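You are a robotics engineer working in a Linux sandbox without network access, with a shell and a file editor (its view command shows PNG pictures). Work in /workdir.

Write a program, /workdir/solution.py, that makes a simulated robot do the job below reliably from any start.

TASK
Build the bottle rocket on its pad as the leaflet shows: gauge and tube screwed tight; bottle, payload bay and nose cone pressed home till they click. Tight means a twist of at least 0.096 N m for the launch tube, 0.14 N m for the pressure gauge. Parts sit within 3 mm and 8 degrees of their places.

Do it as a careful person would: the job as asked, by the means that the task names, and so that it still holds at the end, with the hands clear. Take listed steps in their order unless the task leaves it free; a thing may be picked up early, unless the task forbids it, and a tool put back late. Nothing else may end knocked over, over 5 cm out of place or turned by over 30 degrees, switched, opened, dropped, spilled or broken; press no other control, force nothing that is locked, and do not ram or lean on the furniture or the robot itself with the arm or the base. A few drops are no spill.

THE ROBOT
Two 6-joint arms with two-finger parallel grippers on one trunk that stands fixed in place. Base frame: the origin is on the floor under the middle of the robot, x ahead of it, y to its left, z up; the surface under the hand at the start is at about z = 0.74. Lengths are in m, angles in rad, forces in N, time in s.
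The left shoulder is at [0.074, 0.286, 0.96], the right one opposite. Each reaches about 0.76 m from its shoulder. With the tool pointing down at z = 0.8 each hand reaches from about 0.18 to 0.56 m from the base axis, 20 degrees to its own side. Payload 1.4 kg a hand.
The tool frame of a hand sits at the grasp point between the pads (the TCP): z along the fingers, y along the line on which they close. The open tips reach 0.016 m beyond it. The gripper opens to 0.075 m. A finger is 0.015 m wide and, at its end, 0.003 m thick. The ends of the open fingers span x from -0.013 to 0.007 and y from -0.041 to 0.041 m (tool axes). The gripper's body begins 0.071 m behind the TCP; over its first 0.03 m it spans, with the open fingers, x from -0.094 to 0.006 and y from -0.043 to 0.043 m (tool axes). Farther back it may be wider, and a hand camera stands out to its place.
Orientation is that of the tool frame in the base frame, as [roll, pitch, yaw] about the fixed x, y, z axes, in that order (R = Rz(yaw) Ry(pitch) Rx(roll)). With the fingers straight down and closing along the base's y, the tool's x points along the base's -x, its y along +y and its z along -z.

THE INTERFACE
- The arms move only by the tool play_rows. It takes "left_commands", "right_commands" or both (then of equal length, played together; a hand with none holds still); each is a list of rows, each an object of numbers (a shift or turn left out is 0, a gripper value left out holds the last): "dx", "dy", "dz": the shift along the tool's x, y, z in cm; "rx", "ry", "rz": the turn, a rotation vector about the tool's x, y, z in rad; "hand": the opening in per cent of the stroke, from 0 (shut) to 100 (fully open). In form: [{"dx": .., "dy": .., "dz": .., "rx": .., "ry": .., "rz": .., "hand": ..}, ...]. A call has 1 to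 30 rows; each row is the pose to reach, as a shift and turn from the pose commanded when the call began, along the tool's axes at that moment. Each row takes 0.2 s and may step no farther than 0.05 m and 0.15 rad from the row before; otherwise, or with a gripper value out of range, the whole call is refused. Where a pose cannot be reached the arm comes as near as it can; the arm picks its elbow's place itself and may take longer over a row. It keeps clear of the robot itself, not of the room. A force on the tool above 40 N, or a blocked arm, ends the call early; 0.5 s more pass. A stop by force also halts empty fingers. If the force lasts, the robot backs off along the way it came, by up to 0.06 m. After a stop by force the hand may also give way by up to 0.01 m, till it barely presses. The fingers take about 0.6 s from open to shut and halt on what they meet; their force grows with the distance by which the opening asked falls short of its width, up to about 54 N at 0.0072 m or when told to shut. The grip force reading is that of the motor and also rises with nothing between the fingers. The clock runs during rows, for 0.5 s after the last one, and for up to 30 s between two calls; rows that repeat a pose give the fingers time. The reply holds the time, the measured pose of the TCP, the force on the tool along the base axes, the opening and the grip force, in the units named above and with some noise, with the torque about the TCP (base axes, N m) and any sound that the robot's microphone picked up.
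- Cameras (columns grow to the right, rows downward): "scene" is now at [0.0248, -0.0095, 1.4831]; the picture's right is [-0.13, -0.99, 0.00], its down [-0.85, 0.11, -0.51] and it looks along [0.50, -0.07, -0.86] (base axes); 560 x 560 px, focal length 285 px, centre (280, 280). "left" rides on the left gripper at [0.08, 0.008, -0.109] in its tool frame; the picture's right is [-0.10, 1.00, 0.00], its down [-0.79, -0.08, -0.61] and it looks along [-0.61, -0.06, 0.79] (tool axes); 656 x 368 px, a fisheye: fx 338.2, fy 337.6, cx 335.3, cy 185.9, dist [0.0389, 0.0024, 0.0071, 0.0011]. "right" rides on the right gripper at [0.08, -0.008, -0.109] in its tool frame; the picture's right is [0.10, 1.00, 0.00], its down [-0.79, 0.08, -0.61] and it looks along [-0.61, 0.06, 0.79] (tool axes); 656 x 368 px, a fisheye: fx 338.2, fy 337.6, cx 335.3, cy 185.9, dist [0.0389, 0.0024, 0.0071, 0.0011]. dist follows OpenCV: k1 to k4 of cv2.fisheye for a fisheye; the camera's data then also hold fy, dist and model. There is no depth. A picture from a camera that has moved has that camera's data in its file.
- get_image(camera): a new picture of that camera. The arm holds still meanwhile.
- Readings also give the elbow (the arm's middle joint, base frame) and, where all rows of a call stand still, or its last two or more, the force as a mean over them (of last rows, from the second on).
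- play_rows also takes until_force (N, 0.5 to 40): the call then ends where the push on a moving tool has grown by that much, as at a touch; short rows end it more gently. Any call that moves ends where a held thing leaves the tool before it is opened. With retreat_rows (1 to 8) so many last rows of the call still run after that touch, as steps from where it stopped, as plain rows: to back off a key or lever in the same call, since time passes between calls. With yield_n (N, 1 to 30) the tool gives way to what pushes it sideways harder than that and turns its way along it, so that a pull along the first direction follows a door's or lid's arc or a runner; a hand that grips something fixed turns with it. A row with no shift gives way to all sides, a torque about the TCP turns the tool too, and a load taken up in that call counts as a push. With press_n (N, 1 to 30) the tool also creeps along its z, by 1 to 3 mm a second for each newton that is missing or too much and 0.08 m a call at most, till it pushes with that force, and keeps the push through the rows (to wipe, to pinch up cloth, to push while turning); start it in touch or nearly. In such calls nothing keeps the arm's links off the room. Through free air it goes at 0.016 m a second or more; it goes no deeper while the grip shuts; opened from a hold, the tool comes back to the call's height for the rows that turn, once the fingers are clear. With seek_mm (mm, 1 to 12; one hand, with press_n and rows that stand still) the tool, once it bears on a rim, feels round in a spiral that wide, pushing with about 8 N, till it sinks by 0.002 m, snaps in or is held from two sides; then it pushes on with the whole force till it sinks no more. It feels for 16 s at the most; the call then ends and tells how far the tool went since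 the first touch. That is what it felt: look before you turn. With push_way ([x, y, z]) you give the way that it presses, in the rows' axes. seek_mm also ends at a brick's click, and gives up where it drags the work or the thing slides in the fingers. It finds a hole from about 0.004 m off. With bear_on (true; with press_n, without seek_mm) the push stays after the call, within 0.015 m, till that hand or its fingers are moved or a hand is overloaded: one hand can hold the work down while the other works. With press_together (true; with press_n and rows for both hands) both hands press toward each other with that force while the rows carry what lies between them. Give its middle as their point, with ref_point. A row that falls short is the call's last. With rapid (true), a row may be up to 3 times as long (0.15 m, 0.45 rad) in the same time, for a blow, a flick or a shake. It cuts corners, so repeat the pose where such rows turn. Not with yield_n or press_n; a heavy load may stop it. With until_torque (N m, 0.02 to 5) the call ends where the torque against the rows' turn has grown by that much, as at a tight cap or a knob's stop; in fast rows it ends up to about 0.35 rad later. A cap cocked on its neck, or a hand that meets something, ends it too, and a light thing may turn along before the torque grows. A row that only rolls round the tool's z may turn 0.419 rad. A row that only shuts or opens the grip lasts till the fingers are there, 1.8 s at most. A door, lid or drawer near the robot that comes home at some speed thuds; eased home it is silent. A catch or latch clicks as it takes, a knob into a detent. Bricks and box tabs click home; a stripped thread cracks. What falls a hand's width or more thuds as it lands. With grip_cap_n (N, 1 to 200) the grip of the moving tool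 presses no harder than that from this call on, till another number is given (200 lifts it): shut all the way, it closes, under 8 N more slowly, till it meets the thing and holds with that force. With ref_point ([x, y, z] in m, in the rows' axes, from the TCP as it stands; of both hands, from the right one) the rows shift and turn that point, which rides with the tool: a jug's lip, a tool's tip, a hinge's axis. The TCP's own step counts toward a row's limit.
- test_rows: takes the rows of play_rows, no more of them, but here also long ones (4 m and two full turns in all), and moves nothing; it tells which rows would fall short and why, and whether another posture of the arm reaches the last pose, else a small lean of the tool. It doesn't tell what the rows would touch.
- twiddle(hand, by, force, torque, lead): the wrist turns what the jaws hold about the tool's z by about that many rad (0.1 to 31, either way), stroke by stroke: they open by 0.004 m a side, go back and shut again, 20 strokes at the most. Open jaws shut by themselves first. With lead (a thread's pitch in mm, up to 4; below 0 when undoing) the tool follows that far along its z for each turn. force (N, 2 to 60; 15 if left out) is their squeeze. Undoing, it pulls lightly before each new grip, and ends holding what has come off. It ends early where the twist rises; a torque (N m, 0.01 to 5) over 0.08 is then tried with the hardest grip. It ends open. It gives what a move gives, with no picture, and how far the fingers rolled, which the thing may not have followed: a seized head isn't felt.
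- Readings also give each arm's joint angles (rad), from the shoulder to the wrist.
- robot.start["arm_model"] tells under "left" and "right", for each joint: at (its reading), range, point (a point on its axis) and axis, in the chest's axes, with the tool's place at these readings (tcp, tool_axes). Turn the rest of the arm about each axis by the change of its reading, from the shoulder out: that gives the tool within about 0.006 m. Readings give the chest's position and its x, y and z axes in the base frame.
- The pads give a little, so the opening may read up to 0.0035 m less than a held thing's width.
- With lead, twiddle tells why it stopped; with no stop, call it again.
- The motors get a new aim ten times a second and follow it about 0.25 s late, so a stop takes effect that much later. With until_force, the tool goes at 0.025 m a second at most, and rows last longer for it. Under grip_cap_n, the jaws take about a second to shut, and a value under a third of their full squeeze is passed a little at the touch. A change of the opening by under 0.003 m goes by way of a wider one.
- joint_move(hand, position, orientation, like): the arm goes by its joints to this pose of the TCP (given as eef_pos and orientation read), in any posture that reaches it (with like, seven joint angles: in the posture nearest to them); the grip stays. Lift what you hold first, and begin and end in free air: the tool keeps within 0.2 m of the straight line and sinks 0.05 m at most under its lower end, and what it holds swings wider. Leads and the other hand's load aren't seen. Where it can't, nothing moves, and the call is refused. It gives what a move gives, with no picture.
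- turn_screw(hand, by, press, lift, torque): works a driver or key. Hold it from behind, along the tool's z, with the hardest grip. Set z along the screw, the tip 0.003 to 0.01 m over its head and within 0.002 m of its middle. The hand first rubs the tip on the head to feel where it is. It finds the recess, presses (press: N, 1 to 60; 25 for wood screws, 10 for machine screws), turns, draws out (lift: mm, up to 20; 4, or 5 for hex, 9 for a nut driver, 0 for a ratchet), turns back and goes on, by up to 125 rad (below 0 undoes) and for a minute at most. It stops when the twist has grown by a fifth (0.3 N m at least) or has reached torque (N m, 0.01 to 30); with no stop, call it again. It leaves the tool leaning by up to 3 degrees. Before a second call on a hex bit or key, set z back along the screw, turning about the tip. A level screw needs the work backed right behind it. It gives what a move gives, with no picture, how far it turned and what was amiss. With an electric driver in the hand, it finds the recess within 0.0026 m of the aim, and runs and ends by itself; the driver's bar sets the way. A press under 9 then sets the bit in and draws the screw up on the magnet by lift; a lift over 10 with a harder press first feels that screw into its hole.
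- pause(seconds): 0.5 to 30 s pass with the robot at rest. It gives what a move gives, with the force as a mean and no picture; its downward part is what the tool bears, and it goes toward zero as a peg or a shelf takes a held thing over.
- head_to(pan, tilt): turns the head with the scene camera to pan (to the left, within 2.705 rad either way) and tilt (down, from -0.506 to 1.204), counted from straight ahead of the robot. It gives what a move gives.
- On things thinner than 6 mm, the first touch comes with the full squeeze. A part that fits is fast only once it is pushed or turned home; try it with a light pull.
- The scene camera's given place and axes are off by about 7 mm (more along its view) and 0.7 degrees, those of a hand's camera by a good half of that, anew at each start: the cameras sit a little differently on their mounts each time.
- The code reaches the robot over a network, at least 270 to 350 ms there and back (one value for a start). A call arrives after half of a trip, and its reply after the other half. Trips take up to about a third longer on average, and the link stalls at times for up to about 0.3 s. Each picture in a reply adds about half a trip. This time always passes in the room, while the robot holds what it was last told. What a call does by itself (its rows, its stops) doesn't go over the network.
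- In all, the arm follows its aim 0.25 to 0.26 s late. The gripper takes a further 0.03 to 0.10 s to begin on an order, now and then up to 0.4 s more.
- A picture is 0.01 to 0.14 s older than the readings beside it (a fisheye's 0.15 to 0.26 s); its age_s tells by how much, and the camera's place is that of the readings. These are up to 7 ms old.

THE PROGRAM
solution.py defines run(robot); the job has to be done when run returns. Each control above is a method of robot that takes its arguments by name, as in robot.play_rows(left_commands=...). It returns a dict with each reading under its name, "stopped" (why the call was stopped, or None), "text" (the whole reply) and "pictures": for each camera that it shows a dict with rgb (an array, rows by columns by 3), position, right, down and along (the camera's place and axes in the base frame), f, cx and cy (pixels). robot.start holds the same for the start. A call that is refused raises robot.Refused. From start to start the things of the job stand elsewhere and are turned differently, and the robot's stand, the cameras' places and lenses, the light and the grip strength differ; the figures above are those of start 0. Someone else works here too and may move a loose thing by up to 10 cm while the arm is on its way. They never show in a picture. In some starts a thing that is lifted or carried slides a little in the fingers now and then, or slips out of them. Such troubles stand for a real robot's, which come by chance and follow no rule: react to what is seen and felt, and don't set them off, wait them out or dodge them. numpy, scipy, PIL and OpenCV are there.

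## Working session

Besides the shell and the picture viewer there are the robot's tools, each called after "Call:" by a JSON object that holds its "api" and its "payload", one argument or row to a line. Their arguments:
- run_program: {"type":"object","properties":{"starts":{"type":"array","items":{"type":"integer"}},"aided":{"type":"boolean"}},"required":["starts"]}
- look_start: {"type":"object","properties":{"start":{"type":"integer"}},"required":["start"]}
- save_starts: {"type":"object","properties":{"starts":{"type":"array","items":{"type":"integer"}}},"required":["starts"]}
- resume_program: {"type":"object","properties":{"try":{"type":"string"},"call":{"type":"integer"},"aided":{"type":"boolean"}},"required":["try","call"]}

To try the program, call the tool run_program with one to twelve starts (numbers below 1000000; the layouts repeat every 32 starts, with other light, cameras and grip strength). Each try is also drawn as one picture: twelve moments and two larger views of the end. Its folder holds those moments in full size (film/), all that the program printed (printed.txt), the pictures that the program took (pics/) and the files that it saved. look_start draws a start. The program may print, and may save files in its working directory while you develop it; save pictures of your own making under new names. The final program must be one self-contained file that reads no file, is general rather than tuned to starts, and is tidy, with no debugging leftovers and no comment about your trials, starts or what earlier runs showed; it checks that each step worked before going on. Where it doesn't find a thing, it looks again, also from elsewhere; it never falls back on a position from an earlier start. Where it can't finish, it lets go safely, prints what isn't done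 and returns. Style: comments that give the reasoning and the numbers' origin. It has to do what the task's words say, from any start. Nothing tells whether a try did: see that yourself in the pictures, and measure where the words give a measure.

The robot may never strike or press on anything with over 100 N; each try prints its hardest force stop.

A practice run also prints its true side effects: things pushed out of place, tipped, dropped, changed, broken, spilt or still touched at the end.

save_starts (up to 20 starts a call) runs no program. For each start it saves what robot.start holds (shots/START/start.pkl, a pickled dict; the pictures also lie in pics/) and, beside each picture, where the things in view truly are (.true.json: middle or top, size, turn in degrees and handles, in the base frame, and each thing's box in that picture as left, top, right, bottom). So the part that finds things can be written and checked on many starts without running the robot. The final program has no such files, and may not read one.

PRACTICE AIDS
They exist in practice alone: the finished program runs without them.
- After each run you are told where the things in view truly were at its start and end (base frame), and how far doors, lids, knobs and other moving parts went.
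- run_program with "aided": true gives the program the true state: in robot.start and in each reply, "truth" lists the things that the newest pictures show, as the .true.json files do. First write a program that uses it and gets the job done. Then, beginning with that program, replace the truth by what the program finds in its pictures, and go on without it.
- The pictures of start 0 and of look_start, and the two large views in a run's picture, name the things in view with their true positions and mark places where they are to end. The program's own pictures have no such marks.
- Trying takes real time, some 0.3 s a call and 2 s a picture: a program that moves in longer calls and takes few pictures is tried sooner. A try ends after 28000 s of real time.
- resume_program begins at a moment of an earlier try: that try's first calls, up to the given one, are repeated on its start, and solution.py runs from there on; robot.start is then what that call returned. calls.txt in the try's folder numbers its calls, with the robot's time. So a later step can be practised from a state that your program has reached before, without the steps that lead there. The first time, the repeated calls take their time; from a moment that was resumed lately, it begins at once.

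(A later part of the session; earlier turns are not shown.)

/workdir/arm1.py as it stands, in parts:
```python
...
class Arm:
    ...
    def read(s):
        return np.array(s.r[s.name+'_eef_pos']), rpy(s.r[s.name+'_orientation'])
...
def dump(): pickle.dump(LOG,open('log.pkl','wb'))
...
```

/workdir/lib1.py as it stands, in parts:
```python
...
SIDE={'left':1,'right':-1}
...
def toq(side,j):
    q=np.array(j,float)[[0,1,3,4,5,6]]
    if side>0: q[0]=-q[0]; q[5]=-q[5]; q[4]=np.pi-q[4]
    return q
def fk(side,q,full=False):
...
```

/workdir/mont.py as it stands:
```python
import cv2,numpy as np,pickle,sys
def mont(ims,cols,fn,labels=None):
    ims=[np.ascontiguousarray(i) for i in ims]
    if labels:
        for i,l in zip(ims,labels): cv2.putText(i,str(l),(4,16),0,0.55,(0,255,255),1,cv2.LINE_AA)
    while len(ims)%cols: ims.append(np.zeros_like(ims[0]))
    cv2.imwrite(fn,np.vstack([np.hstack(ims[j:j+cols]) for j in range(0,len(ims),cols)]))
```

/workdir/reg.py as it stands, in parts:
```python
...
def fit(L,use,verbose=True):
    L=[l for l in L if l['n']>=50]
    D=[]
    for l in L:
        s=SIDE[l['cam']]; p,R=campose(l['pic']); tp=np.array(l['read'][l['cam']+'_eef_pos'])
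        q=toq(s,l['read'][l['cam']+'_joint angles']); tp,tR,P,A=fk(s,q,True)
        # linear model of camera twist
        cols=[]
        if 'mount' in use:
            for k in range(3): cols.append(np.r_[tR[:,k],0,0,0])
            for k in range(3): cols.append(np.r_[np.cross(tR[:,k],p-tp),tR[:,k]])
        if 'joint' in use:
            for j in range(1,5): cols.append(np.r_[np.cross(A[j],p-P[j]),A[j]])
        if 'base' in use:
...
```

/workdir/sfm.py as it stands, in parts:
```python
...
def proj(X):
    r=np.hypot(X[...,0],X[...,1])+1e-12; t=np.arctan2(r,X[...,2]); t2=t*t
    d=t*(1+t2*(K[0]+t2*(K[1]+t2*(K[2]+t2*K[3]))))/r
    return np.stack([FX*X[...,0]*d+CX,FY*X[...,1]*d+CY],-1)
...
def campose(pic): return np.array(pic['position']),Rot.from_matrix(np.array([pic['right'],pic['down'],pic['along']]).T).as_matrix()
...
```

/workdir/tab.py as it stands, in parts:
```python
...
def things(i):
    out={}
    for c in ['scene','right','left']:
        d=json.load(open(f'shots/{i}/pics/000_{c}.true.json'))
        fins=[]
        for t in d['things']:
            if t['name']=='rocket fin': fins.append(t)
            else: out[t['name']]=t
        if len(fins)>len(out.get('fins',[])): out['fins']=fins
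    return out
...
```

View /workdir/v/a.png

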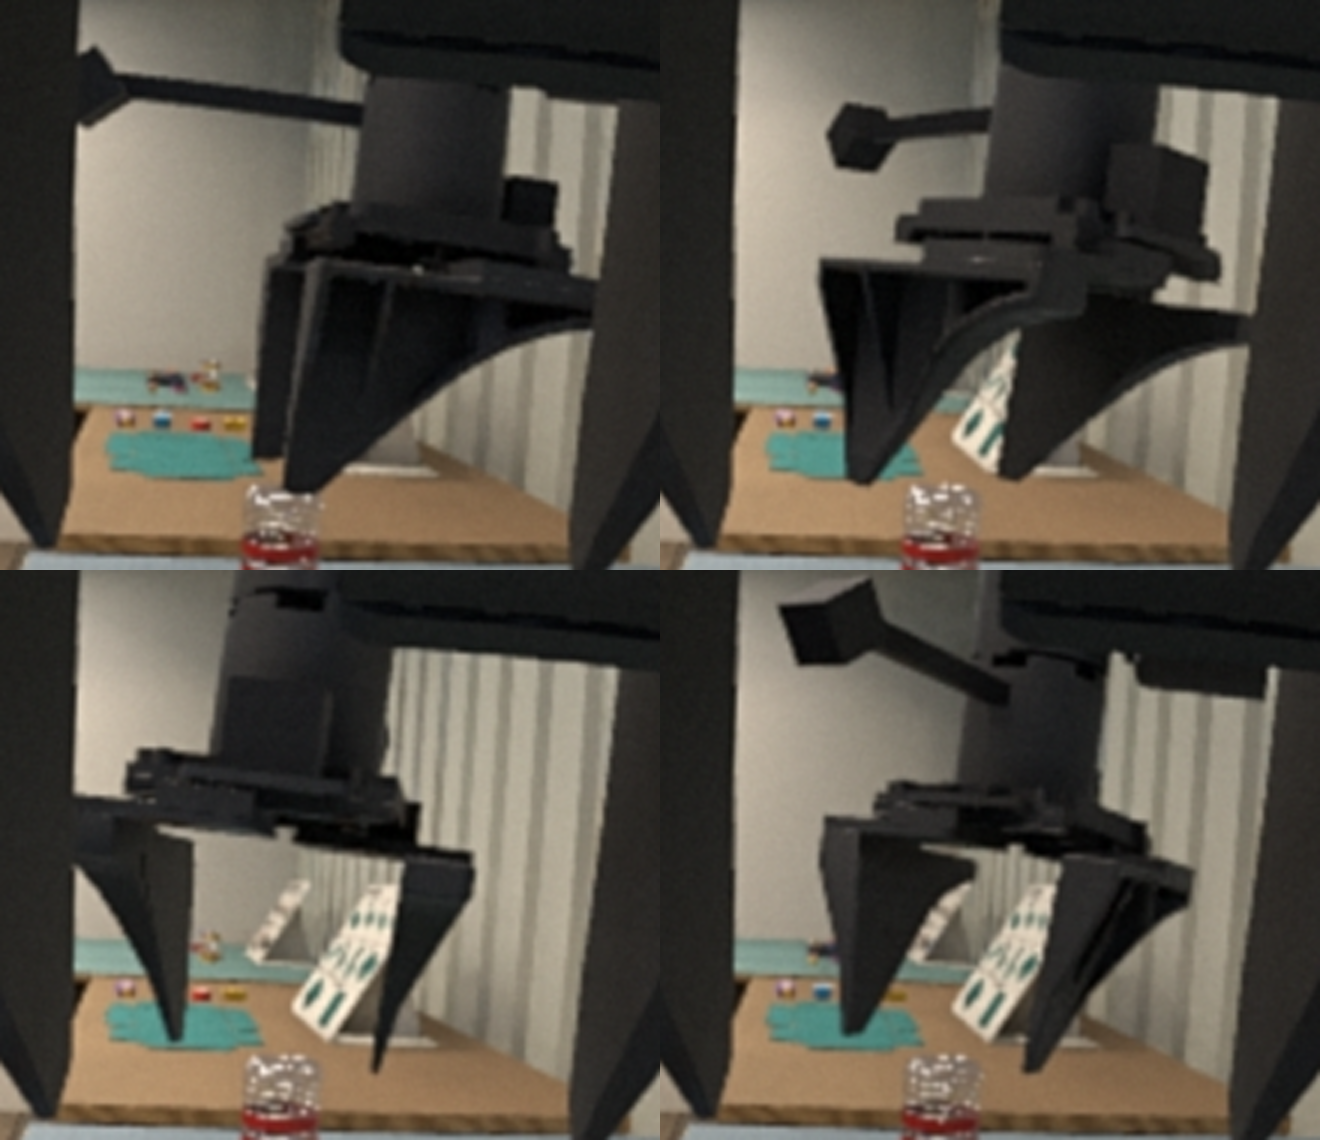

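```bash
mkdir -p /workdir/src; cd /workdir; cat > src/a_base.py <<'E'
import itertools
import math

import cv2
import numpy as np
from scipy.spatial import ConvexHull
from scipy.spatial.transform import Rotation

MM = 1e-3
DEG = math.pi / 180
TABLE = 0.74
UP = np.array([0.0, 0.0, 1.0])


# ---------------------------------------------------------------------------
# Rigid motions, as 4 x 4 matrices
# ---------------------------------------------------------------------------

def frame(p=(0, 0, 0), R=None):
    T = np.eye(4)
    T[:3, 3] = p
    if R is not None:
        T[:3, :3] = R
    return T


def rot(w):
    """The rotation matrix of a rotation vector."""
    x, y, z = w
    a = math.sqrt(x * x + y * y + z * z) + 1e-12
    K = np.array([[0, -z, y], [z, 0, -x], [-y, x, 0]]) / a
    return np.eye(3) + math.sin(a) * K + (1 - math.cos(a)) * K @ K


def rot_x(a):
    c, s = math.cos(a), math.sin(a)
    return np.array([[1.0, 0, 0], [0, c, -s], [0, s, c]])


def rot_y(a):
    c, s = math.cos(a), math.sin(a)
    return np.array([[c, 0, s], [0, 1.0, 0], [-s, 0, c]])


def rot_z(a):
    c, s = math.cos(a), math.sin(a)
    return np.array([[c, -s, 0], [s, c, 0], [0, 0, 1.0]])


def rotvec(R):
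    return Rotation.from_matrix(R[:3, :3]).as_rotvec()


def inv(T):
    return frame(-T[:3, :3].T @ T[:3, 3], T[:3, :3].T)


def carry(T, points):
    return np.asarray(points) @ T[:3, :3].T + T[:3, 3]


def nudged(T, d):
    """T shifted by d[:3] and turned about its own origin by d[3:], both in the outer axes."""
    return frame(T[:3, 3] + d[:3], rot(d[3:]) @ T[:3, :3])


def offset(A, B):
    """The d for which nudged(A, d) is B."""
    return np.r_[B[:3, 3] - A[:3, 3], rotvec(B[:3, :3] @ A[:3, :3].T)]


def shifted(T, d):
    return frame(T[:3, 3] + d, T[:3, :3])


def spun(T, centre, angle):
    """T swung about the upright line through centre."""
    R = rot_z(angle)
    return frame(centre + R @ (T[:3, 3] - centre), R @ T[:3, :3])


def norm(v):
    return np.sqrt((np.asarray(v) ** 2).sum(-1))


def unit(v):
    return v / (norm(v)[..., None] + 1e-12)


def wrap(a, period=2 * math.pi):
    return (a + period / 2) % period - period / 2


def heading(v):
    return math.atan2(v[1], v[0])


def level(a):
    return np.array([math.cos(a), math.sin(a), 0.0])


def lean(T):
    return math.acos(np.clip(T[2, 2], -1, 1))


def twists(axes, points):
    """Columns (shift of the world's origin, turn) of unit turns about the given lines."""
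    axes = np.atleast_2d(axes)
    return np.hstack([np.cross(points, axes), axes]).T


def pose_twists(origin, axes):
    """The twists of three shifts along, and three turns about, the columns of axes."""
    return np.hstack([np.vstack([axes, np.zeros((3, 3))]), twists(axes.T, origin)])
E
cat > src/b_shape.py <<'E'


# ---------------------------------------------------------------------------
# Shapes: turned profiles and convex blocks, with their edges and a ray caster
# ---------------------------------------------------------------------------

class Shape:
    """A solid in its own frame. Lengths are given in mm and kept in m."""

    def __init__(self):
        self.paint = []     # the colour of each face
        self.cones = []     # x, y, r0, z0, r1, z1, face
        self.blocks = []    # planes, faces
        self.marks = []     # points and tangents along the sharp edges
        self.corners = []

    def _face(self, colour):
        self.paint.append(COLOURS.index(colour))
        return len(self.paint) - 1

    def turned(self, colour, profile, at=(0, 0), soft=()):
        """Add a profile of (r, z) or (r, z, colour from here on), turned about an upright axis.

        The corners listed in soft, and those of under 25 degrees, show no edge."""
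        x, y = np.array(at) * MM
        rz = np.array([p[:2] for p in profile], float) * MM
        way = unit(np.diff(rz, axis=0))
        for i, (r, z) in enumerate(rz):
            repaint = len(profile[i]) > 2
            colour = profile[i][2] if repaint else colour
            sharp = repaint or i in (0, len(way)) or way[i - 1] @ way[i] < 0.9
            if i < len(way):
                face = self._face(colour) if sharp else face
                self.cones.append([x, y, r, z, *rz[i + 1], face])
            a = np.linspace(0, 2 * math.pi, 8 * math.ceil(r / (1.29 * MM)), endpoint=False)
            c, s = np.cos(a), np.sin(a)
            ring = np.c_[x + r * c, y + r * s, z + 0 * a, -s, c, 0 * a]
            self.corners.append(ring[::max(1, len(a) // 16), :3] if r else [[x, y, z]])
            if sharp and i not in soft:
                self.marks.append(ring)
        return self

    def block(self, colour, corners, place=None, edges=True):
        """Add the convex hull of some corners."""
        corners = np.array(corners, float) * MM
        hull = ConvexHull(corners, qhull_options='Qt C-1e-5')
        planes, members = [], []
        for plane, triangle in zip(hull.equations, hull.simplices):
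            same = [i for i, p in enumerate(planes) if p[:3] @ plane[:3] > 0.9995]
            if same:
                members[same[0]] |= set(triangle)
            else:
                planes.append(plane)
                members.append(set(triangle))
        planes = np.array(planes)
        if place is not None:
            corners = carry(place, corners)
            planes = planes @ inv(place)
        self.blocks.append((planes, np.array([self._face(colour) for _ in planes])))
        self.corners.append(corners)
        pairs = {tuple(sorted(a & b)) for a, b in itertools.combinations(members, 2)}
        for pair in sorted(p for p in pairs if len(p) == 2 and edges):
            a, b = corners[list(pair)]
            n = math.ceil(norm(b - a) / (0.97 * MM))
            along = (np.arange(n)[:, None] + 0.5) / n
            self.marks.append(np.hstack([a + along * (b - a), np.tile(unit(b - a), (n, 1))]))
        return self

    def box(self, colour, xs, ys, zs, **more):
        return self.block(colour, list(itertools.product(xs, ys, zs)), **more)

    def done(self):
        self.paint = np.array(self.paint)
        self.cones = np.array(self.cones).reshape(-1, 7)
        self.marks = np.vstack(self.marks + [np.zeros((0, 6))])
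        self.corners = np.vstack(self.corners)
        self.low, self.high = self.corners.min(0), self.corners.max(0)
        self.centre = (self.low + self.high) / 2
        self.radius = norm(self.corners - self.centre).max() * 1.03
        return self

    def edges(self, eye):
        """Points and tangents, about 1 mm apart, of all that may show as an edge from eye."""
        out = [self.marks]
        for x, y, r0, z0, r1, z1, _ in self.cones:
            if abs(z1 - z0) < 1.1 * MM:
                continue
            # A cone's outline is the pair of its lines whose tangent plane holds the eye.
            reach = r0 + (r1 - r0) / (z1 - z0) * (eye[2] - z0)
            away = math.hypot(eye[0] - x, eye[1] - y)
            if abs(reach) >= away:
                continue
            n = math.ceil(math.hypot(r1 - r0, z1 - z0) / (0.97 * MM))
            along = (np.arange(n)[:, None] + 0.5) / n
            for sign in (-1, 1):
                way = level(heading(eye[:2] - [x, y]) + sign * math.acos(reach / away))
                a, b = r0 * way + [x, y, z0], r1 * way + [x, y, z1]
                out.append(np.hstack([a + along * (b - a), np.tile(unit(b - a), (n, 1))]))
        return np.vstack(out)

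    def cast(self, eye, rays):
        """The distance along each unit ray to the first face that it meets, and that face."""
        depth = np.full(len(rays), np.inf)
        face = np.zeros(len(rays), int)
        to = self.centre - eye
        near = np.flatnonzero(to @ to - np.maximum(rays @ to, 0) ** 2 < self.radius ** 2
                              if to @ to > self.radius ** 2 else np.ones(len(rays)))
        if not len(near):
            return depth, face
        d = rays[near]
        hits, faces = [], []
        with np.errstate(divide='ignore', invalid='ignore'):
            if len(self.cones):
                x, y, r0, z0, r1, z1, ids = self.cones.T
                dx, dy, dz = d.T[:, :, None]
                ox, oy, oz = eye[0] - x, eye[1] - y, eye[2] - z0
                flat = z1 == z0
                k = (r1 - r0) / (z1 - z0)
                reach = r0 + k * oz
                a = dx * dx + dy * dy - (k * dz) ** 2
                b = ox * dx + oy * dy - reach * k * dz
                root = np.sqrt(b * b - a * (ox * ox + oy * oy - reach * reach))
                for sign in (-1, 1):
                    t = np.where(flat, -oz / dz, (sign * root - b) / a)
                    share = np.where(flat, (np.hypot(ox + t * dx, oy + t * dy) - r0) / (r1 - r0),
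                                     (oz + t * dz) / (z1 - z0))
                    hits.append(np.where((t > 0) & (share >= 0) & (share <= 1), t, np.inf))
                    faces.append(np.broadcast_to(ids, t.shape))
            for planes, ids in self.blocks:
                slope = d @ planes[:, :3].T
                t = -(planes[:, :3] @ eye + planes[:, 3]) / slope
                enter = np.where(slope < 0, t, -np.inf)
                first, last = enter.max(1), np.where(slope >= 0, t, np.inf).min(1)
                hits.append(np.where((first < last) & (first > 0), first, np.inf)[:, None])
                faces.append(ids[enter.argmax(1)][:, None])
        hits, faces = np.hstack(hits), np.hstack(faces)
        best = np.arange(len(near)), hits.argmin(1)
        depth[near], face[near] = hits[best], faces[best]
        return depth, face
E
cat > geo.py <<'E'
# parametrised geometry, for measuring only
exec(open('src/a_base.py').read())
COLOURS=['table','green','red','yellow','blue','orange','wood','white','grey','lead','black','brass','hand']
exec(open('src/b_shape.py').read())
import pickle,os
G=dict(pad=dict(L=110,W=70,H=20,b=1.5,sx=-30,sy=0,sr=17,si=10.5,sc=12.5,sh=42,ux=80,uy=-40,ur=5.5,uh=32),
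 seal=dict(r=16.5,ri=10.7,h=8), collar=dict(rf=29,hf=4,r=24,h=46,ri=18),
 can=dict(r=30,ri=27.5,h=63,rh=17,hh=3,hc=12,x1=35,x2=38,y0=3,y1=6,y2=8,z0=2,z1=56),
 fin=dict(t=4,w=5,h=64,b=2,L=55,ht=20,x=13), ballast=dict(r=21.5,h=18,ri=15,d=13),
 chute=dict(r=14,h=34,c=2,z0=15,z1=19), tube=dict(r=10,h=95,ri=7),
 bay=dict(r=30,h1=24,r2=27,h=33,ri=22.5,d=23),
 nose=dict(r0=30,r1=30,r2=29,r3=26,r4=21.5,r5=15,r6=9,r7=4,h=93),
 gauge=dict(r=20,h=28,z0=13,rd=18.3,rb=11), bottle=dict(r=26.3,z0=68,z1=77,z2=87,z3=96,rn=15,z4=12,z5=15),
 rack=dict(x=42,y=80,h=6,ra=-16,rb=26,y0=2.5,y1=7,z=15), stand=dict(x=85,y=32,h=22),
 finger=dict(xa=2,xb=-5,za=16,ta=2.5,xm=3,tm=6,xn=-17,xc=6,zc=-58,tc=28,xd=-64,td=24,xe=5,te=24,ze=-40))
if os.path.exists('geo.pkl'):
    for k,v in pickle.load(open('geo.pkl','rb')).items(): G[k].update({a:b for a,b in v.items() if a in G[k]})
from types import SimpleNamespace as NS
def build(name,g):
    g=NS(**g); S=Shape()
    if name=='pad':
        S.block('green',[(sx*(g.L-b),sy*(g.W-b),z) for sx in(-1,1) for sy in(-1,1) for b,z in((0,0),(0,g.H-g.b),(g.b,g.H))])
        S.turned('grey',[(g.sr,g.H),(g.sr,g.sh),(g.sc,g.sh),(g.si,g.sh-2),(g.si,g.H+2),(0,g.H+2)],(g.sx,g.sy),soft=(4,))
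        S.turned('brass',[(g.ur,g.H),(g.ur,g.uh-1),(g.ur-1,g.uh),(0,g.uh)],(g.ux,g.uy),soft=(1,))
    if name=='seal': S.turned('black',[(g.ri,0),(g.r,0),(g.r,g.h),(g.ri,g.h),(g.ri,0)],soft=(4,))
    if name=='collar': S.turned('yellow',[(g.ri,0),(g.rf,0),(g.rf,g.hf),(g.r,g.hf),(g.r,g.h),(g.ri,g.h),(g.ri,0)],soft=(6,))
    if name=='can':
        S.turned('blue',[(g.rh,0),(g.r,0),(g.r,g.h),(g.ri,g.h),(g.ri,g.hc),(g.rh,g.hh),(g.rh,0)],soft=(4,))
        for k in range(4):
            for s in (-1,1):
                P=frame(R=rot_z(k*math.pi/2))
                S.box('blue',(28.5,g.x2),(s*g.y1,s*g.y2),(g.z0,g.z1),place=P); S.box('blue',(g.x1,g.x2-.01),(s*g.y0,s*(g.y1+.5)),(g.z0+.01,g.z1-.01),place=P)
    if name=='fin':
        S.box('red',(0,g.t),(-g.w,g.w),(0,g.h)); S.block('red',[(x,y,z) for y in(-g.b,g.b) for x,z in((g.t-1,0),(g.L,0),(g.L,g.ht),(g.x,g.h),(g.t-1,g.h))])
    if name=='ballast': S.turned('lead',[(0,0),(g.r,0),(g.r,g.h),(g.ri,g.h),(g.ri,g.d),(0,g.d)])
    if name=='chute': S.turned('orange',[(0,0),(g.r-g.c,0),(g.r,g.c),(g.r,g.z0,'white'),(g.r,g.z1,'orange'),(g.r,g.h-g.c),(g.r-g.c,g.h),(0,g.h)])
    if name=='tube': S.turned('white',[(g.ri,0),(g.r,0),(g.r,g.h),(g.ri,g.h),(g.ri,0)],soft=(4,))
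    if name=='bay': S.turned('white',[(0,0),(g.r,0),(g.r,g.h1),(g.r2,g.h1),(g.r2,g.h),(g.ri,g.h),(g.ri,g.d),(0,g.d)])
    if name=='nose': S.turned('red',[(0,0),(g.r0,0),(g.r1,20),(g.r2,35),(g.r3,50),(g.r4,62),(g.r5,75),(g.r6,84),(g.r7,90.5),(0,g.h)])
    if name=='gauge': S.turned('brass',[(0,0),(g.rb,0),(g.rb,g.z0,'black'),(g.r,g.z0),(g.r,g.h),(g.rd,g.h,'white'),(0,g.h)])
    if name=='bottle':
        for r,a,b in((g.r,g.z0,g.z1),(g.r,g.z2,g.z3),(g.rn,g.z4,g.z5)): S.turned('red',[(r,a),(r,b)])
    if name=='rack':
        S.box('wood',(-g.x,g.x),(-g.y,g.y),(0,g.h))
        for y in (-63,-21,21,63):
            for s in(-1,1): S.box('wood',(g.ra,g.rb),(y+s*g.y0,y+s*g.y1),(g.h-1,g.z),edges=False)
    if name=='stand': S.box('wood',(-g.x,g.x),(-g.y,g.y),(0,g.h))
    if name.startswith('finger'):
        s=1 if name[-1]=='+' else -1
        def ring(xa,xb,t,z): return [(xa,0,z),(xb,0,z),(xa,s*t,z),(xb,s*t,z)]
        S.block('hand',ring(g.xa,g.xb,g.ta,g.za)+ring(g.xm,g.xn,g.tm,0))
        xf=g.xn+(g.xd-g.xn)*g.ze/g.zc
        S.block('hand',ring(g.xm,g.xn,g.tm,0)+ring(g.xe,xf,g.te,g.ze))
        S.block('hand',ring(g.xe,xf,g.te,g.ze)+ring(g.xc,g.xd,g.tc,g.zc))
    return S.done()
NAMES={'launch pad':'pad','neck seal':'seal','release collar':'collar','fin can':'can','rocket fin':'fin','ballast weight':'ballast','rolled parachute':'chute','launch tube':'tube','rocket bottle':'bottle','payload bay':'bay','nose cone':'nose','pressure gauge':'gauge','fin holder':'rack','bottle holder':'stand'}
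def truepose(t):
    n=NAMES[t['name']]; R=rot_z(t['yaw']*DEG); p=np.array([*t['centre'][:2],t['foot_top_z'][0]])
    if n=='pad': p=p-R@[0.0125,0,0]
    if n=='fin': p=p-R@[0.0275,0,0]
    return n,frame(p,R)
E
cat > gfit.py <<'E'
# offline bundle adjustment of cameras, things and their dimensions on edges
import sfm
from geo import *
from lib1 import fk,toq,SIDE,rpy
from mont import mont
import scipy.sparse as sp, scipy.sparse.linalg as spl, sys
np.set_printoptions(precision=2,suppress=True,linewidth=200)
def setup(fn,only=None):
    L=pickle.load(open(fn,'rb'))
    th={}
    for l in L:
        k=0
        fins=[t for t in l['truth'] if t['name']=='rocket fin']
        for t in l['truth']:
            if t['name'] in NAMES and t['name']!='rocket fin': th.setdefault(NAMES[t['name']],truepose(t))
        if len(fins)==4:
            for k,t in enumerate(fins): th.setdefault(f'fin{k}',truepose(t))
    if 'stand' not in th: T=th['tube'][1]; th['stand']=('stand',frame([*(T[:3,3]-T[:3,0]*0.05)[:2],0.74],T[:3,:3]))
    rows=[];D=[]
    for l in L:
        s=SIDE[l['cam']]; p,R=sfm.campose(l['pic']); q=toq(s,l['read'][l['cam']+'_joint angles']); tp,tR,P,A=fk(s,q,True)
        B=np.array([np.r_[tR[:,k],0,0,0] for k in range(3)]+[np.r_[np.cross(tR[:,k],p-tp),tR[:,k]] for k in range(3)]+[np.r_[np.cross(A[j],p-P[j]),A[j]] for j in range(5)]).T
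        Z=0*B; c=p-[0.3,0,1]; Gg=np.array([np.r_[e,0,0,0] for e in np.eye(3)]+[np.r_[np.cross(e,c),e] for e in np.eye(3)]+[np.r_[c,0,0,0]]).T
        l['B']=np.hstack([B,Z] if s>0 else [Z,B]); l['T0']=frame(p,R); l['tool']=frame(tp,tR)
        if l['n']>=50: D.append((np.hstack([l['B'],Gg]),offset(l['T0'],frame(l['P'],l['R']))))
    W=np.array([1,1,1,.35,.35,.35])/0.0007
    A=np.vstack([d[0]*W[:,None] for d in D]); b=np.hstack([d[1]*W for d in D])
    sg=np.r_[([.004]*3+[.007]*3+[.01,.01,.02,.04,.04])*2,[.1]*7]
    x=np.linalg.solve(A.T@A+np.diag(sg**-2),A.T@b)[:22]
    return L,th,x
def project(T,X): return sfm.proj(carry(inv(T),X))
def cast(items,T,uv):
    rays=sfm.rays(uv)@T[:3,:3].T; depth=np.full(len(uv),np.inf); who=np.full(len(uv),-1); col=np.zeros(len(uv),int)
    for i,(S,B) in enumerate(items):
        d,f=S.cast(carry(inv(B),T[:3,3]),rays@B[:3,:3]); m=d<depth; depth[m]=d[m]; who[m]=i*1000+f[m]; col[m]=S.paint[f[m]]
    return depth,who,col
def samples(items,i,T,mask=None,spacing=2.5):
    S,B=items[i]; eye=carry(inv(B),T[:3,3]); E=S.edges(eye); C=inv(T)@B
    X=carry(C,E[:,:3]); u=sfm.proj(X); t=sfm.proj(X+E[:,3:]@C[:3,:3].T*1e-3)-u; ln=norm(t)
    cum=np.floor(np.cumsum(ln)/spacing); k=np.flatnonzero((np.diff(cum,prepend=0)>0)&(u[:,0]>6)&(u[:,0]<650)&(u[:,1]>6)&(u[:,1]<362)&(X[:,2]>0.02))
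    if mask is not None: k=k[mask[u[k,1].astype(int),u[k,0].astype(int)]>0]
    u=u[k]; n=unit(t[k])[:,::-1]*[1,-1]; r=norm(X[k])
    if not len(k): return k,u,n,np.zeros(0,bool),np.zeros((0,2),int)
    d,w,c=[a.reshape(4,-1) for a in cast(items,T,np.vstack([u+n*o for o in(-2.2,-.4,.4,2.2)]))]
    own=w//1000==i
    vis=(np.minimum(d[1],d[2])>r-0.003)&((own[1]&(d[1]<r+.006))|(own[2]&(d[2]<r+.006)))&((w[1]!=w[2])|(abs(np.nan_to_num(d[1]-d[2],nan=0))>.006))
    hue=(c[1]!=c[2])&(c[0]==c[1])&(c[2]==c[3]); clean=(w[0]==w[1])&(w[2]==w[3])
    ok=vis&(hue|clean)
    return k[ok],u[ok],n[ok],hue[ok],c[1:3].T[ok]
def search(img,u,n,R):
    s=np.arange(-R-1,R+1.01,.5); t=n[:,::-1]*[1,-1]
    P=sum(cv2.remap(img,*(u[:,None]+s[:,None]*n[:,None]+o*t[:,None]).astype(np.float32).transpose(2,0,1),cv2.INTER_CUBIC) for o in(-1,0,1))/3
    g=norm(P[:,2:]-P[:,:-2]); s=s[1:-1]; pk=(g[:,1:-1]>g[:,:-2])&(g[:,1:-1]>=g[:,2:])
    sc=np.where(pk,g[:,1:-1],0)*np.exp(-.5*(s[1:-1]/(R*.7))**2); j=sc.argmax(1)+1; a=np.arange(len(u))
    d=s[j]+.25*(g[a,j-1]-g[a,j+1])/(g[a,j-1]-2*g[a,j]+g[a,j+1]-1e-9)
    return d,np.where(sc.max(1)>0,g[a,j],0)
FIX={'pad':['W'],'fin':[],'nose':['h'],'stand':['y'],'rack':['ra','rb','y0','y1','z']}
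class Set:
    def __init__(s,fn):
        s.L,s.th,s.x=setup(fn); s.d=np.zeros((len(s.L),6)); s.names=list(s.th); s.B={k:v[1].copy() for k,v in s.th.items()}
        s.mask={}
        for c in SIDE:
            g=np.stack([l['pic']['rgb'].max(2) for l in s.L if l['cam']==c]); m=(np.percentile(g,80,axis=0)<95).astype(np.uint8); m[:120]=0
            s.mask[c]=1-cv2.dilate(m,np.ones((13,13)))
    def cam(s,j): return nudged(s.L[j]['T0'],s.L[j]['B']@s.x+s.d[j])
def fit(sets,rounds,geo=True):
    for R in rounds:
        shapes={n:build(n,G[n]) for n in G if n!='finger'}
        gk=[(n,k) for n in shapes for k in G[n] if k not in FIX.get(n,[])] if geo else []
        pert={}
        for n,k in gk: g=dict(G[n]); g[k]+=1e-3; pert[n,k]=build(n,g)
        off=len(gk); base=[]
        for s in sets: base.append(off); off+=22+6*len(s.L)+6*len(s.names)
        H=np.zeros((off,off)); b=np.zeros(off); stat={}
        for s,o in zip(sets,base):
            ob=o+22+6*len(s.L)
            for j,l in enumerate(s.L):
                if l['tag'].startswith(('hys','open')): continue
                T=s.cam(j); img=cv2.GaussianBlur(l['pic']['rgb'].astype(np.float32),(0,0),0.6); items=[(shapes[s.th[n][0]],s.B[n]) for n in s.names]
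                for i,nm in enumerate(s.names):
                    S,B=items[i]; kind=s.th[nm][0]; dist=norm(B[:3,3]-T[:3,3])
                    if dist>(0.33 if kind!='pad' else .5): continue
                    k,u,n,hue,_=samples(items,i,T,s.mask[l['cam']])
                    if len(k)<10: continue
                    d,g=search(img,u,n,R); eye=carry(inv(B),T[:3,3]); E=S.edges(eye)[:,:3]; X=carry(B,E[k])
                    D=np.stack([((project(T,X+e*1e-6)-u)*n).sum(1)/1e-6 for e in np.eye(3)],1)
                    Jc=-np.hstack([D,np.cross(X-T[:3,3],D)]); Jb=np.hstack([D,np.cross(X-B[:3,3],D)])
                    cols=[];Jg=[]
                    for a,key in enumerate(gk):
                        if key[0]==kind:
                            E2=pert[key].edges(eye)[:,:3]
                            if E2.shape==E.shape and abs(E2-E).max()<1e-4: cols.append(a); Jg.append((((E2-E)[k]@B[:3,:3].T)*D).sum(1)/1e-3)
                    J=np.column_stack(Jg+[Jc@l['B'],Jc,Jb]); cols=np.r_[cols,o+np.arange(22),o+22+6*j+np.arange(6),ob+6*i+np.arange(6)].astype(int)
                    w=np.clip((g-2)/8,0,1)*np.where(hue,1,.5)/(1+(d/(R/5))**2)**1.5
                    H[np.ix_(cols,cols)]+=J.T@(J*w[:,None]); b[cols]+=J.T@(w*d)
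                    stat.setdefault(kind,[]).append(abs(d[g>4]))
            def prior(c,sig,val): c=c+np.arange(len(sig)); H[c,c]+=np.array(sig)**-2.; b[c]-=val*np.array(sig)**-2.
            prior(o,([.004]*3+[.007]*3+[.02,.02,.03,.05,.05])*2,s.x)
            for j in range(len(s.L)): prior(o+22+6*j,[.0008]*3+[.002]*3,s.d[j])
            for i,nm in enumerate(s.names):
                k=s.th[nm][0]; loose=k in('fin','tube'); prior(ob+6*i,[.03 if k=='stand' else .001]*2+[1e-5]+[.02 if loose else 1e-4]*2+[.1 if k=='stand' else .01],offset(s.th[nm][1],s.B[nm]))
        H[np.arange(len(gk)),np.arange(len(gk))]+=1/.5**2
        dx=np.linalg.solve(H,b)*1.3
        for a,(n,k) in enumerate(gk): G[n][k]+=float(np.clip(dx[a],-2,2))
        for s,o in zip(sets,base):
            s.x+=dx[o:o+22]; s.d+=dx[o+22:o+22+6*len(s.L)].reshape(-1,6); ob=o+22+6*len(s.L)
            for i,nm in enumerate(s.names): s.B[nm]=nudged(s.B[nm],dx[ob+6*i:ob+6*i+6])
        print(R,{k:round(float(np.median(np.hstack(v))),2) for k,v in stat.items()},flush=True)
def view(s,j,nm=None,size=440,half=None):
    l=s.L[j]; T=s.cam(j); items=[(build(s.th[n][0],G[s.th[n][0]]),s.B[n]) for n in s.names]
    if nm is None: c=np.array([328,184.]); half=328
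    else:
        S,B=items[s.names.index(nm)]; c=project(T,carry(B,S.centre)); half=half or 338*S.radius/norm(carry(B,S.centre)-T[:3,3])*1.05
    z=size/2/half; M=np.array([[-z,0,size/2+z*c[0]],[0,-z,size/2+z*c[1]]])
    im=cv2.warpAffine(np.ascontiguousarray(l['pic']['rgb'][:,:,::-1]),M,(size,size),flags=cv2.INTER_CUBIC)
    im=(255*(im/255.)**0.8).astype(np.uint8)
    for i in range(len(items)):
        k,u,n,hue,_=samples(items,i,T,s.mask[l['cam']],spacing=7/z)
        for p,h in zip(u,hue): cv2.circle(im,tuple(((M@[*p,1])*16).astype(int)),14,(255,255,0) if h else (255,0,255),-1,cv2.LINE_AA,4)
    return im
def save(sets): pickle.dump(sets,open('sets.pkl','wb')); pickle.dump(G,open('geo.pkl','wb'))
def show():
    for n in G: print(n,{k:round(v,2) for k,v in G[n].items()})
E
cat > t.py <<'E'
from gfit import *
sets=[Set('s4.pkl'),Set('s0.pkl')]; pickle.dump(sets,open('sets.pkl','wb'))
s=sets[0]
mont([view(s,j,None,656)[144:512] for j in (1,5,28,33)],2,'v/a.png')
E
time python3 t.py
```

```text
/workdir/gfit.py:46: RuntimeWarning: invalid value encountered in subtract
  vis=(np.minimum(d[1],d[2])>r-0.003)&((own[1]&(d[1]<r+.006))|(own[2]&(d[2]<r+.006)))&((w[1]!=w[2])|(abs(np.nan_to_num(d[1]-d[2],nan=0))>.006))

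real	0m4.268s
user	0m2.783s
sys	0m0.816s
```

View /workdir/v/a.png

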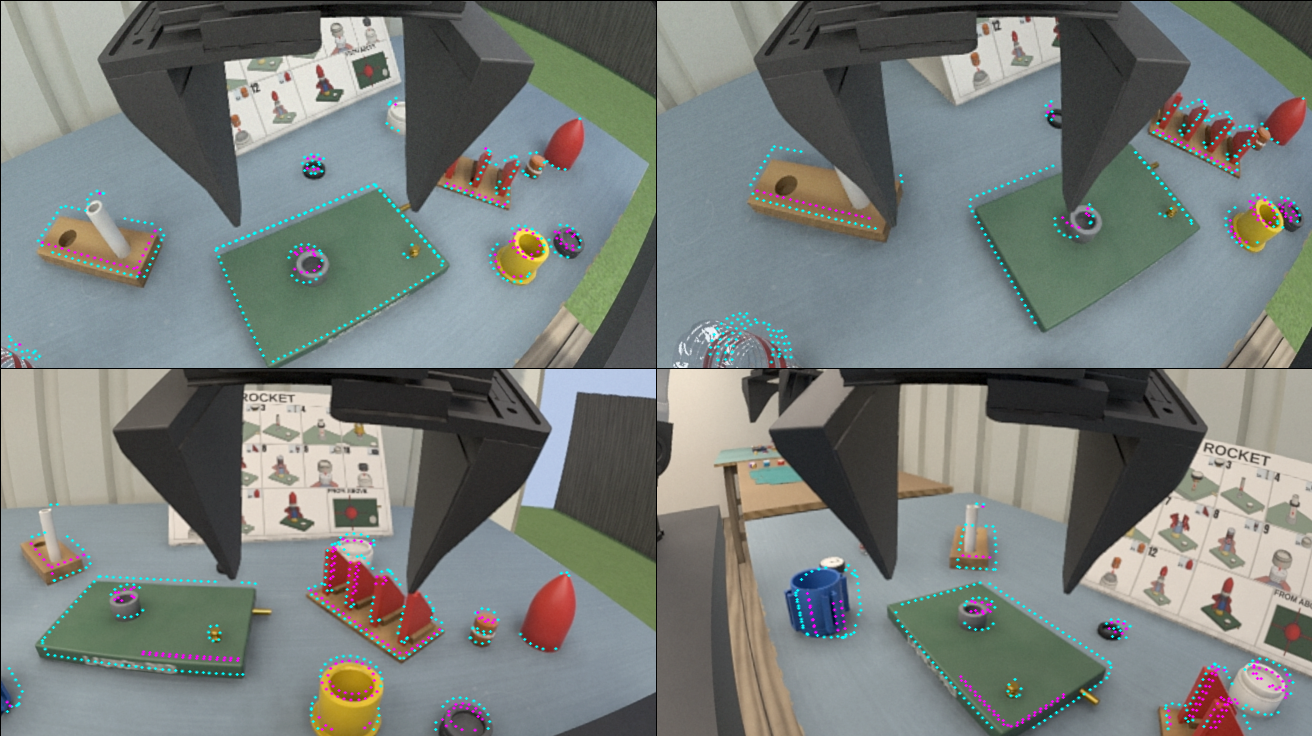

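```bash
cd /workdir; python3 - <<'E'
s=open('gfit.py').read()
old=s[s.index("    vis=(np.min"):s.index("    hue=(c[1]")]
s=s.replace(old,"""    gap=np.minimum(d,9)-r
    vis=(gap[1:3]>np.where(own[1:3],-.012,-.003)).all(0)&(own[1:3]&(gap[1:3]<.006)).any(0)&((w[1]!=w[2])|(abs(gap[1]-gap[2])>.008))
""")
open('gfit.py','w').write(s)
E
cat > t.py <<'E'
from gfit import *
sets=pickle.load(open('sets.pkl','rb'))
fit(sets,[9,9,7,5,4],False); save(sets)
fit(sets,[5,4,4,3,3,3,2.5,2.5]); save(sets); show()
s=sets[0]; o=64
mont([view(s,o+j,n) for j,n in[(0,'fin0'),(1,'fin0'),(3,'fin0'),(6,'bay'),(8,'nose'),(9,'ballast'),(16,'can'),(18,'can'),(20,'gauge'),(22,'bottle'),(24,'tube')]]+[view(sets[1],64+15,'collar')],4,'v/a.png')
E
export OMP_NUM_THREADS=1 OPENBLAS_NUM_THREADS=1; time python3 t.py
```

```text
9 {'pad': 4.04, 'can': 3.29, 'bottle': 3.37, 'collar': 3.32, 'fin': 3.67, 'ballast': 3.18, 'chute': 3.71, 'rack': 4.31, 'bay': 3.97, 'nose': 3.76, 'seal': 3.59, 'stand': 3.45, 'gauge': 4.47, 'tube': 2.89}
9 {'pad': 2.8, 'can': 3.07, 'bottle': 3.15, 'gauge': 4.59, 'collar': 3.1, 'fin': 3.64, 'ballast': 3.14, 'rack': 4.06, 'bay': 4.06, 'chute': 3.74, 'nose': 2.29, 'seal': 3.54, 'stand': 0.8, 'tube': 1.62}
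7 {'pad': 1.7, 'can': 2.23, 'bottle': 2.43, 'gauge': 3.47, 'collar': 2.45, 'fin': 2.51, 'ballast': 2.36, 'rack': 1.98, 'bay': 2.94, 'chute': 2.7, 'nose': 1.37, 'seal': 2.5, 'stand': 0.44, 'tube': 1.15}
5 {'pad': 1.09, 'can': 1.51, 'bottle': 1.79, 'gauge': 2.09, 'collar': 1.92, 'fin': 1.61, 'ballast': 1.8, 'rack': 1.2, 'bay': 1.96, 'chute': 1.93, 'nose': 1.05, 'seal': 1.93, 'stand': 0.39, 'tube': 0.87}
4 {'pad': 0.83, 'can': 1.18, 'bottle': 1.46, 'gauge': 1.57, 'collar': 1.61, 'fin': 1.35, 'ballast': 1.54, 'rack': 0.89, 'bay': 1.56, 'chute': 1.58, 'nose': 0.97, 'seal': 1.64, 'stand': 0.36, 'tube': 0.76}
5 {'pad': 0.89, 'can': 1.43, 'bottle': 1.78, 'gauge': 1.62, 'collar': 1.81, 'fin': 1.58, 'ballast': 1.82, 'rack': 0.9, 'bay': 1.95, 'chute': 2.08, 'nose': 1.06, 'seal': 1.9, 'stand': 0.33, 'tube': 0.84}
4 {'pad': 0.56, 'can': 1.04, 'bottle': 1.44, 'gauge': 1.33, 'collar': 1.44, 'fin': 1.25, 'ballast': 1.52, 'rack': 0.66, 'bay': 1.55, 'chute': 1.8, 'nose': 0.66, 'seal': 1.68, 'stand': 0.31, 'tube': 0.58}
4 {'pad': 0.49, 'can': 1.04, 'bottle': 1.43, 'gauge': 1.22, 'collar': 1.33, 'fin': 1.21, 'ballast': 1.43, 'rack': 0.64, 'bay': 1.54, 'chute': 1.71, 'nose': 0.46, 'seal': 1.67, 'stand': 0.28, 'tube': 0.54}
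3 {'pad': 0.39, 'can': 0.81, 'bottle': 1.05, 'gauge': 0.88, 'collar': 0.99, 'fin': 0.89, 'ballast': 1.14, 'rack': 0.51, 'bay': 1.17, 'chute': 1.31, 'nose': 0.38, 'seal': 1.37, 'stand': 0.31, 'tube': 0.4}
3 {'pad': 0.38, 'can': 0.8, 'bottle': 1.05, 'gauge': 0.95, 'collar': 0.99, 'fin': 0.86, 'ballast': 1.1, 'rack': 0.51, 'bay': 1.19, 'chute': 1.29, 'nose': 0.33, 'seal': 1.4, 'stand': 0.32, 'tube': 0.38}
3 {'pad': 0.5, 'can': 0.78, 'bottle': 1.02, 'gauge': 0.95, 'collar': 0.97, 'fin': 0.84, 'ballast': 1.08, 'rack': 0.47, 'bay': 1.2, 'chute': 1.33, 'nose': 0.25, 'seal': 1.39, 'stand': 0.27, 'tube': 0.36}
2.5 {'pad': 0.44, 'can': 0.65, 'bottle': 0.92, 'gauge': 0.71, 'collar': 0.86, 'fin': 0.72, 'ballast': 0.99, 'chute': 1.09, 'rack': 0.41, 'bay': 1.07, 'nose': 0.2, 'seal': 1.19, 'stand': 0.24, 'tube': 0.3}
2.5 {'pad': 0.37, 'can': 0.63, 'bottle': 0.91, 'gauge': 0.72, 'collar': 0.85, 'fin': 0.71, 'ballast': 0.99, 'chute': 1.07, 'rack': 0.41, 'bay': 1.08, 'nose': 0.19, 'seal': 1.19, 'stand': 0.25, 'tube': 0.34}
pad {'L': 112.29, 'W': 70, 'H': 17.01, 'b': -0.07, 'sx': -28.83, 'sy': 0.56, 'sr': 15.54, 'si': 11.33, 'sc': 12.51, 'sh': 39.17, 'ux': 81.0, 'uy': -38.22, 'ur': 4.43, 'uh': 30.22}
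seal {'r': 16.16, 'ri': 10.74, 'h': 6.24}
collar {'rf': 28.9, 'hf': 2.09, 'r': 23.84, 'h': 43.83, 'ri': 17.31}
can {'r': 29.97, 'ri': 26.93, 'h': 62.33, 'rh': 18.05, 'hh': 3.64, 'hc': 12.0, 'x1': 35.26, 'x2': 38.05, 'y0': 2.6, 'y1': 5.62, 'y2': 8.06, 'z0': 0.56, 'z1': 55.61}
fin {'t': 4.13, 'w': 5.28, 'h': 63.44, 'b': 2.32, 'L': 55.06, 'ht': 21.16, 'x': 11.76}
ballast {'r': 20.96, 'h': 17.09, 'ri': 15.39, 'd': 13.15}
chute {'r': 13.83, 'h': 32.95, 'c': 2.4, 'z0': 16.78, 'z1': 18.13}
tube {'r': 10.46, 'h': 94.66, 'ri': 7.47}
bay {'r': 30.18, 'h1': 23.67, 'r2': 27.0, 'h': 32.21, 'ri': 22.93, 'd': 23.14}
nose {'r0': 29.58, 'r1': 29.31, 'r2': 29.8, 'r3': 28.19, 'r4': 24.4, 'r5': 17.4, 'r6': 11.0, 'r7': 5.57, 'h': 93}
gauge {'r': 19.93, 'h': 27.97, 'z0': 12.94, 'rd': 18.14, 'rb': 11.84}
bottle {'r': 25.92, 'z0': 68.41, 'z1': 77.92, 'z2': 87.57, 'z3': 96.37, 'rn': 14.7, 'z4': 12.18, 'z5': 15.3}
rack {'x': 42.02, 'y': 80.43, 'h': 5.21, 'ra': -16, 'rb': 26, 'y0': 2.5, 'y1': 7, 'z': 15}
stand {'x': 84.37, 'y': 32, 'h': 21.01}
finger {'xa': 2, 'xb': -5, 'za': 16, 'ta': 2.5, 'xm': 3, 'tm': 6, 'xn': -17, 'xc': 6, 'zc': -58, 'tc': 28, 'xd': -64, 'td': 24, 'xe': 5, 'te': 24, 'ze': -40}
real	0m42.564s
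user	0m40.663s
sys	0m0.547s
```

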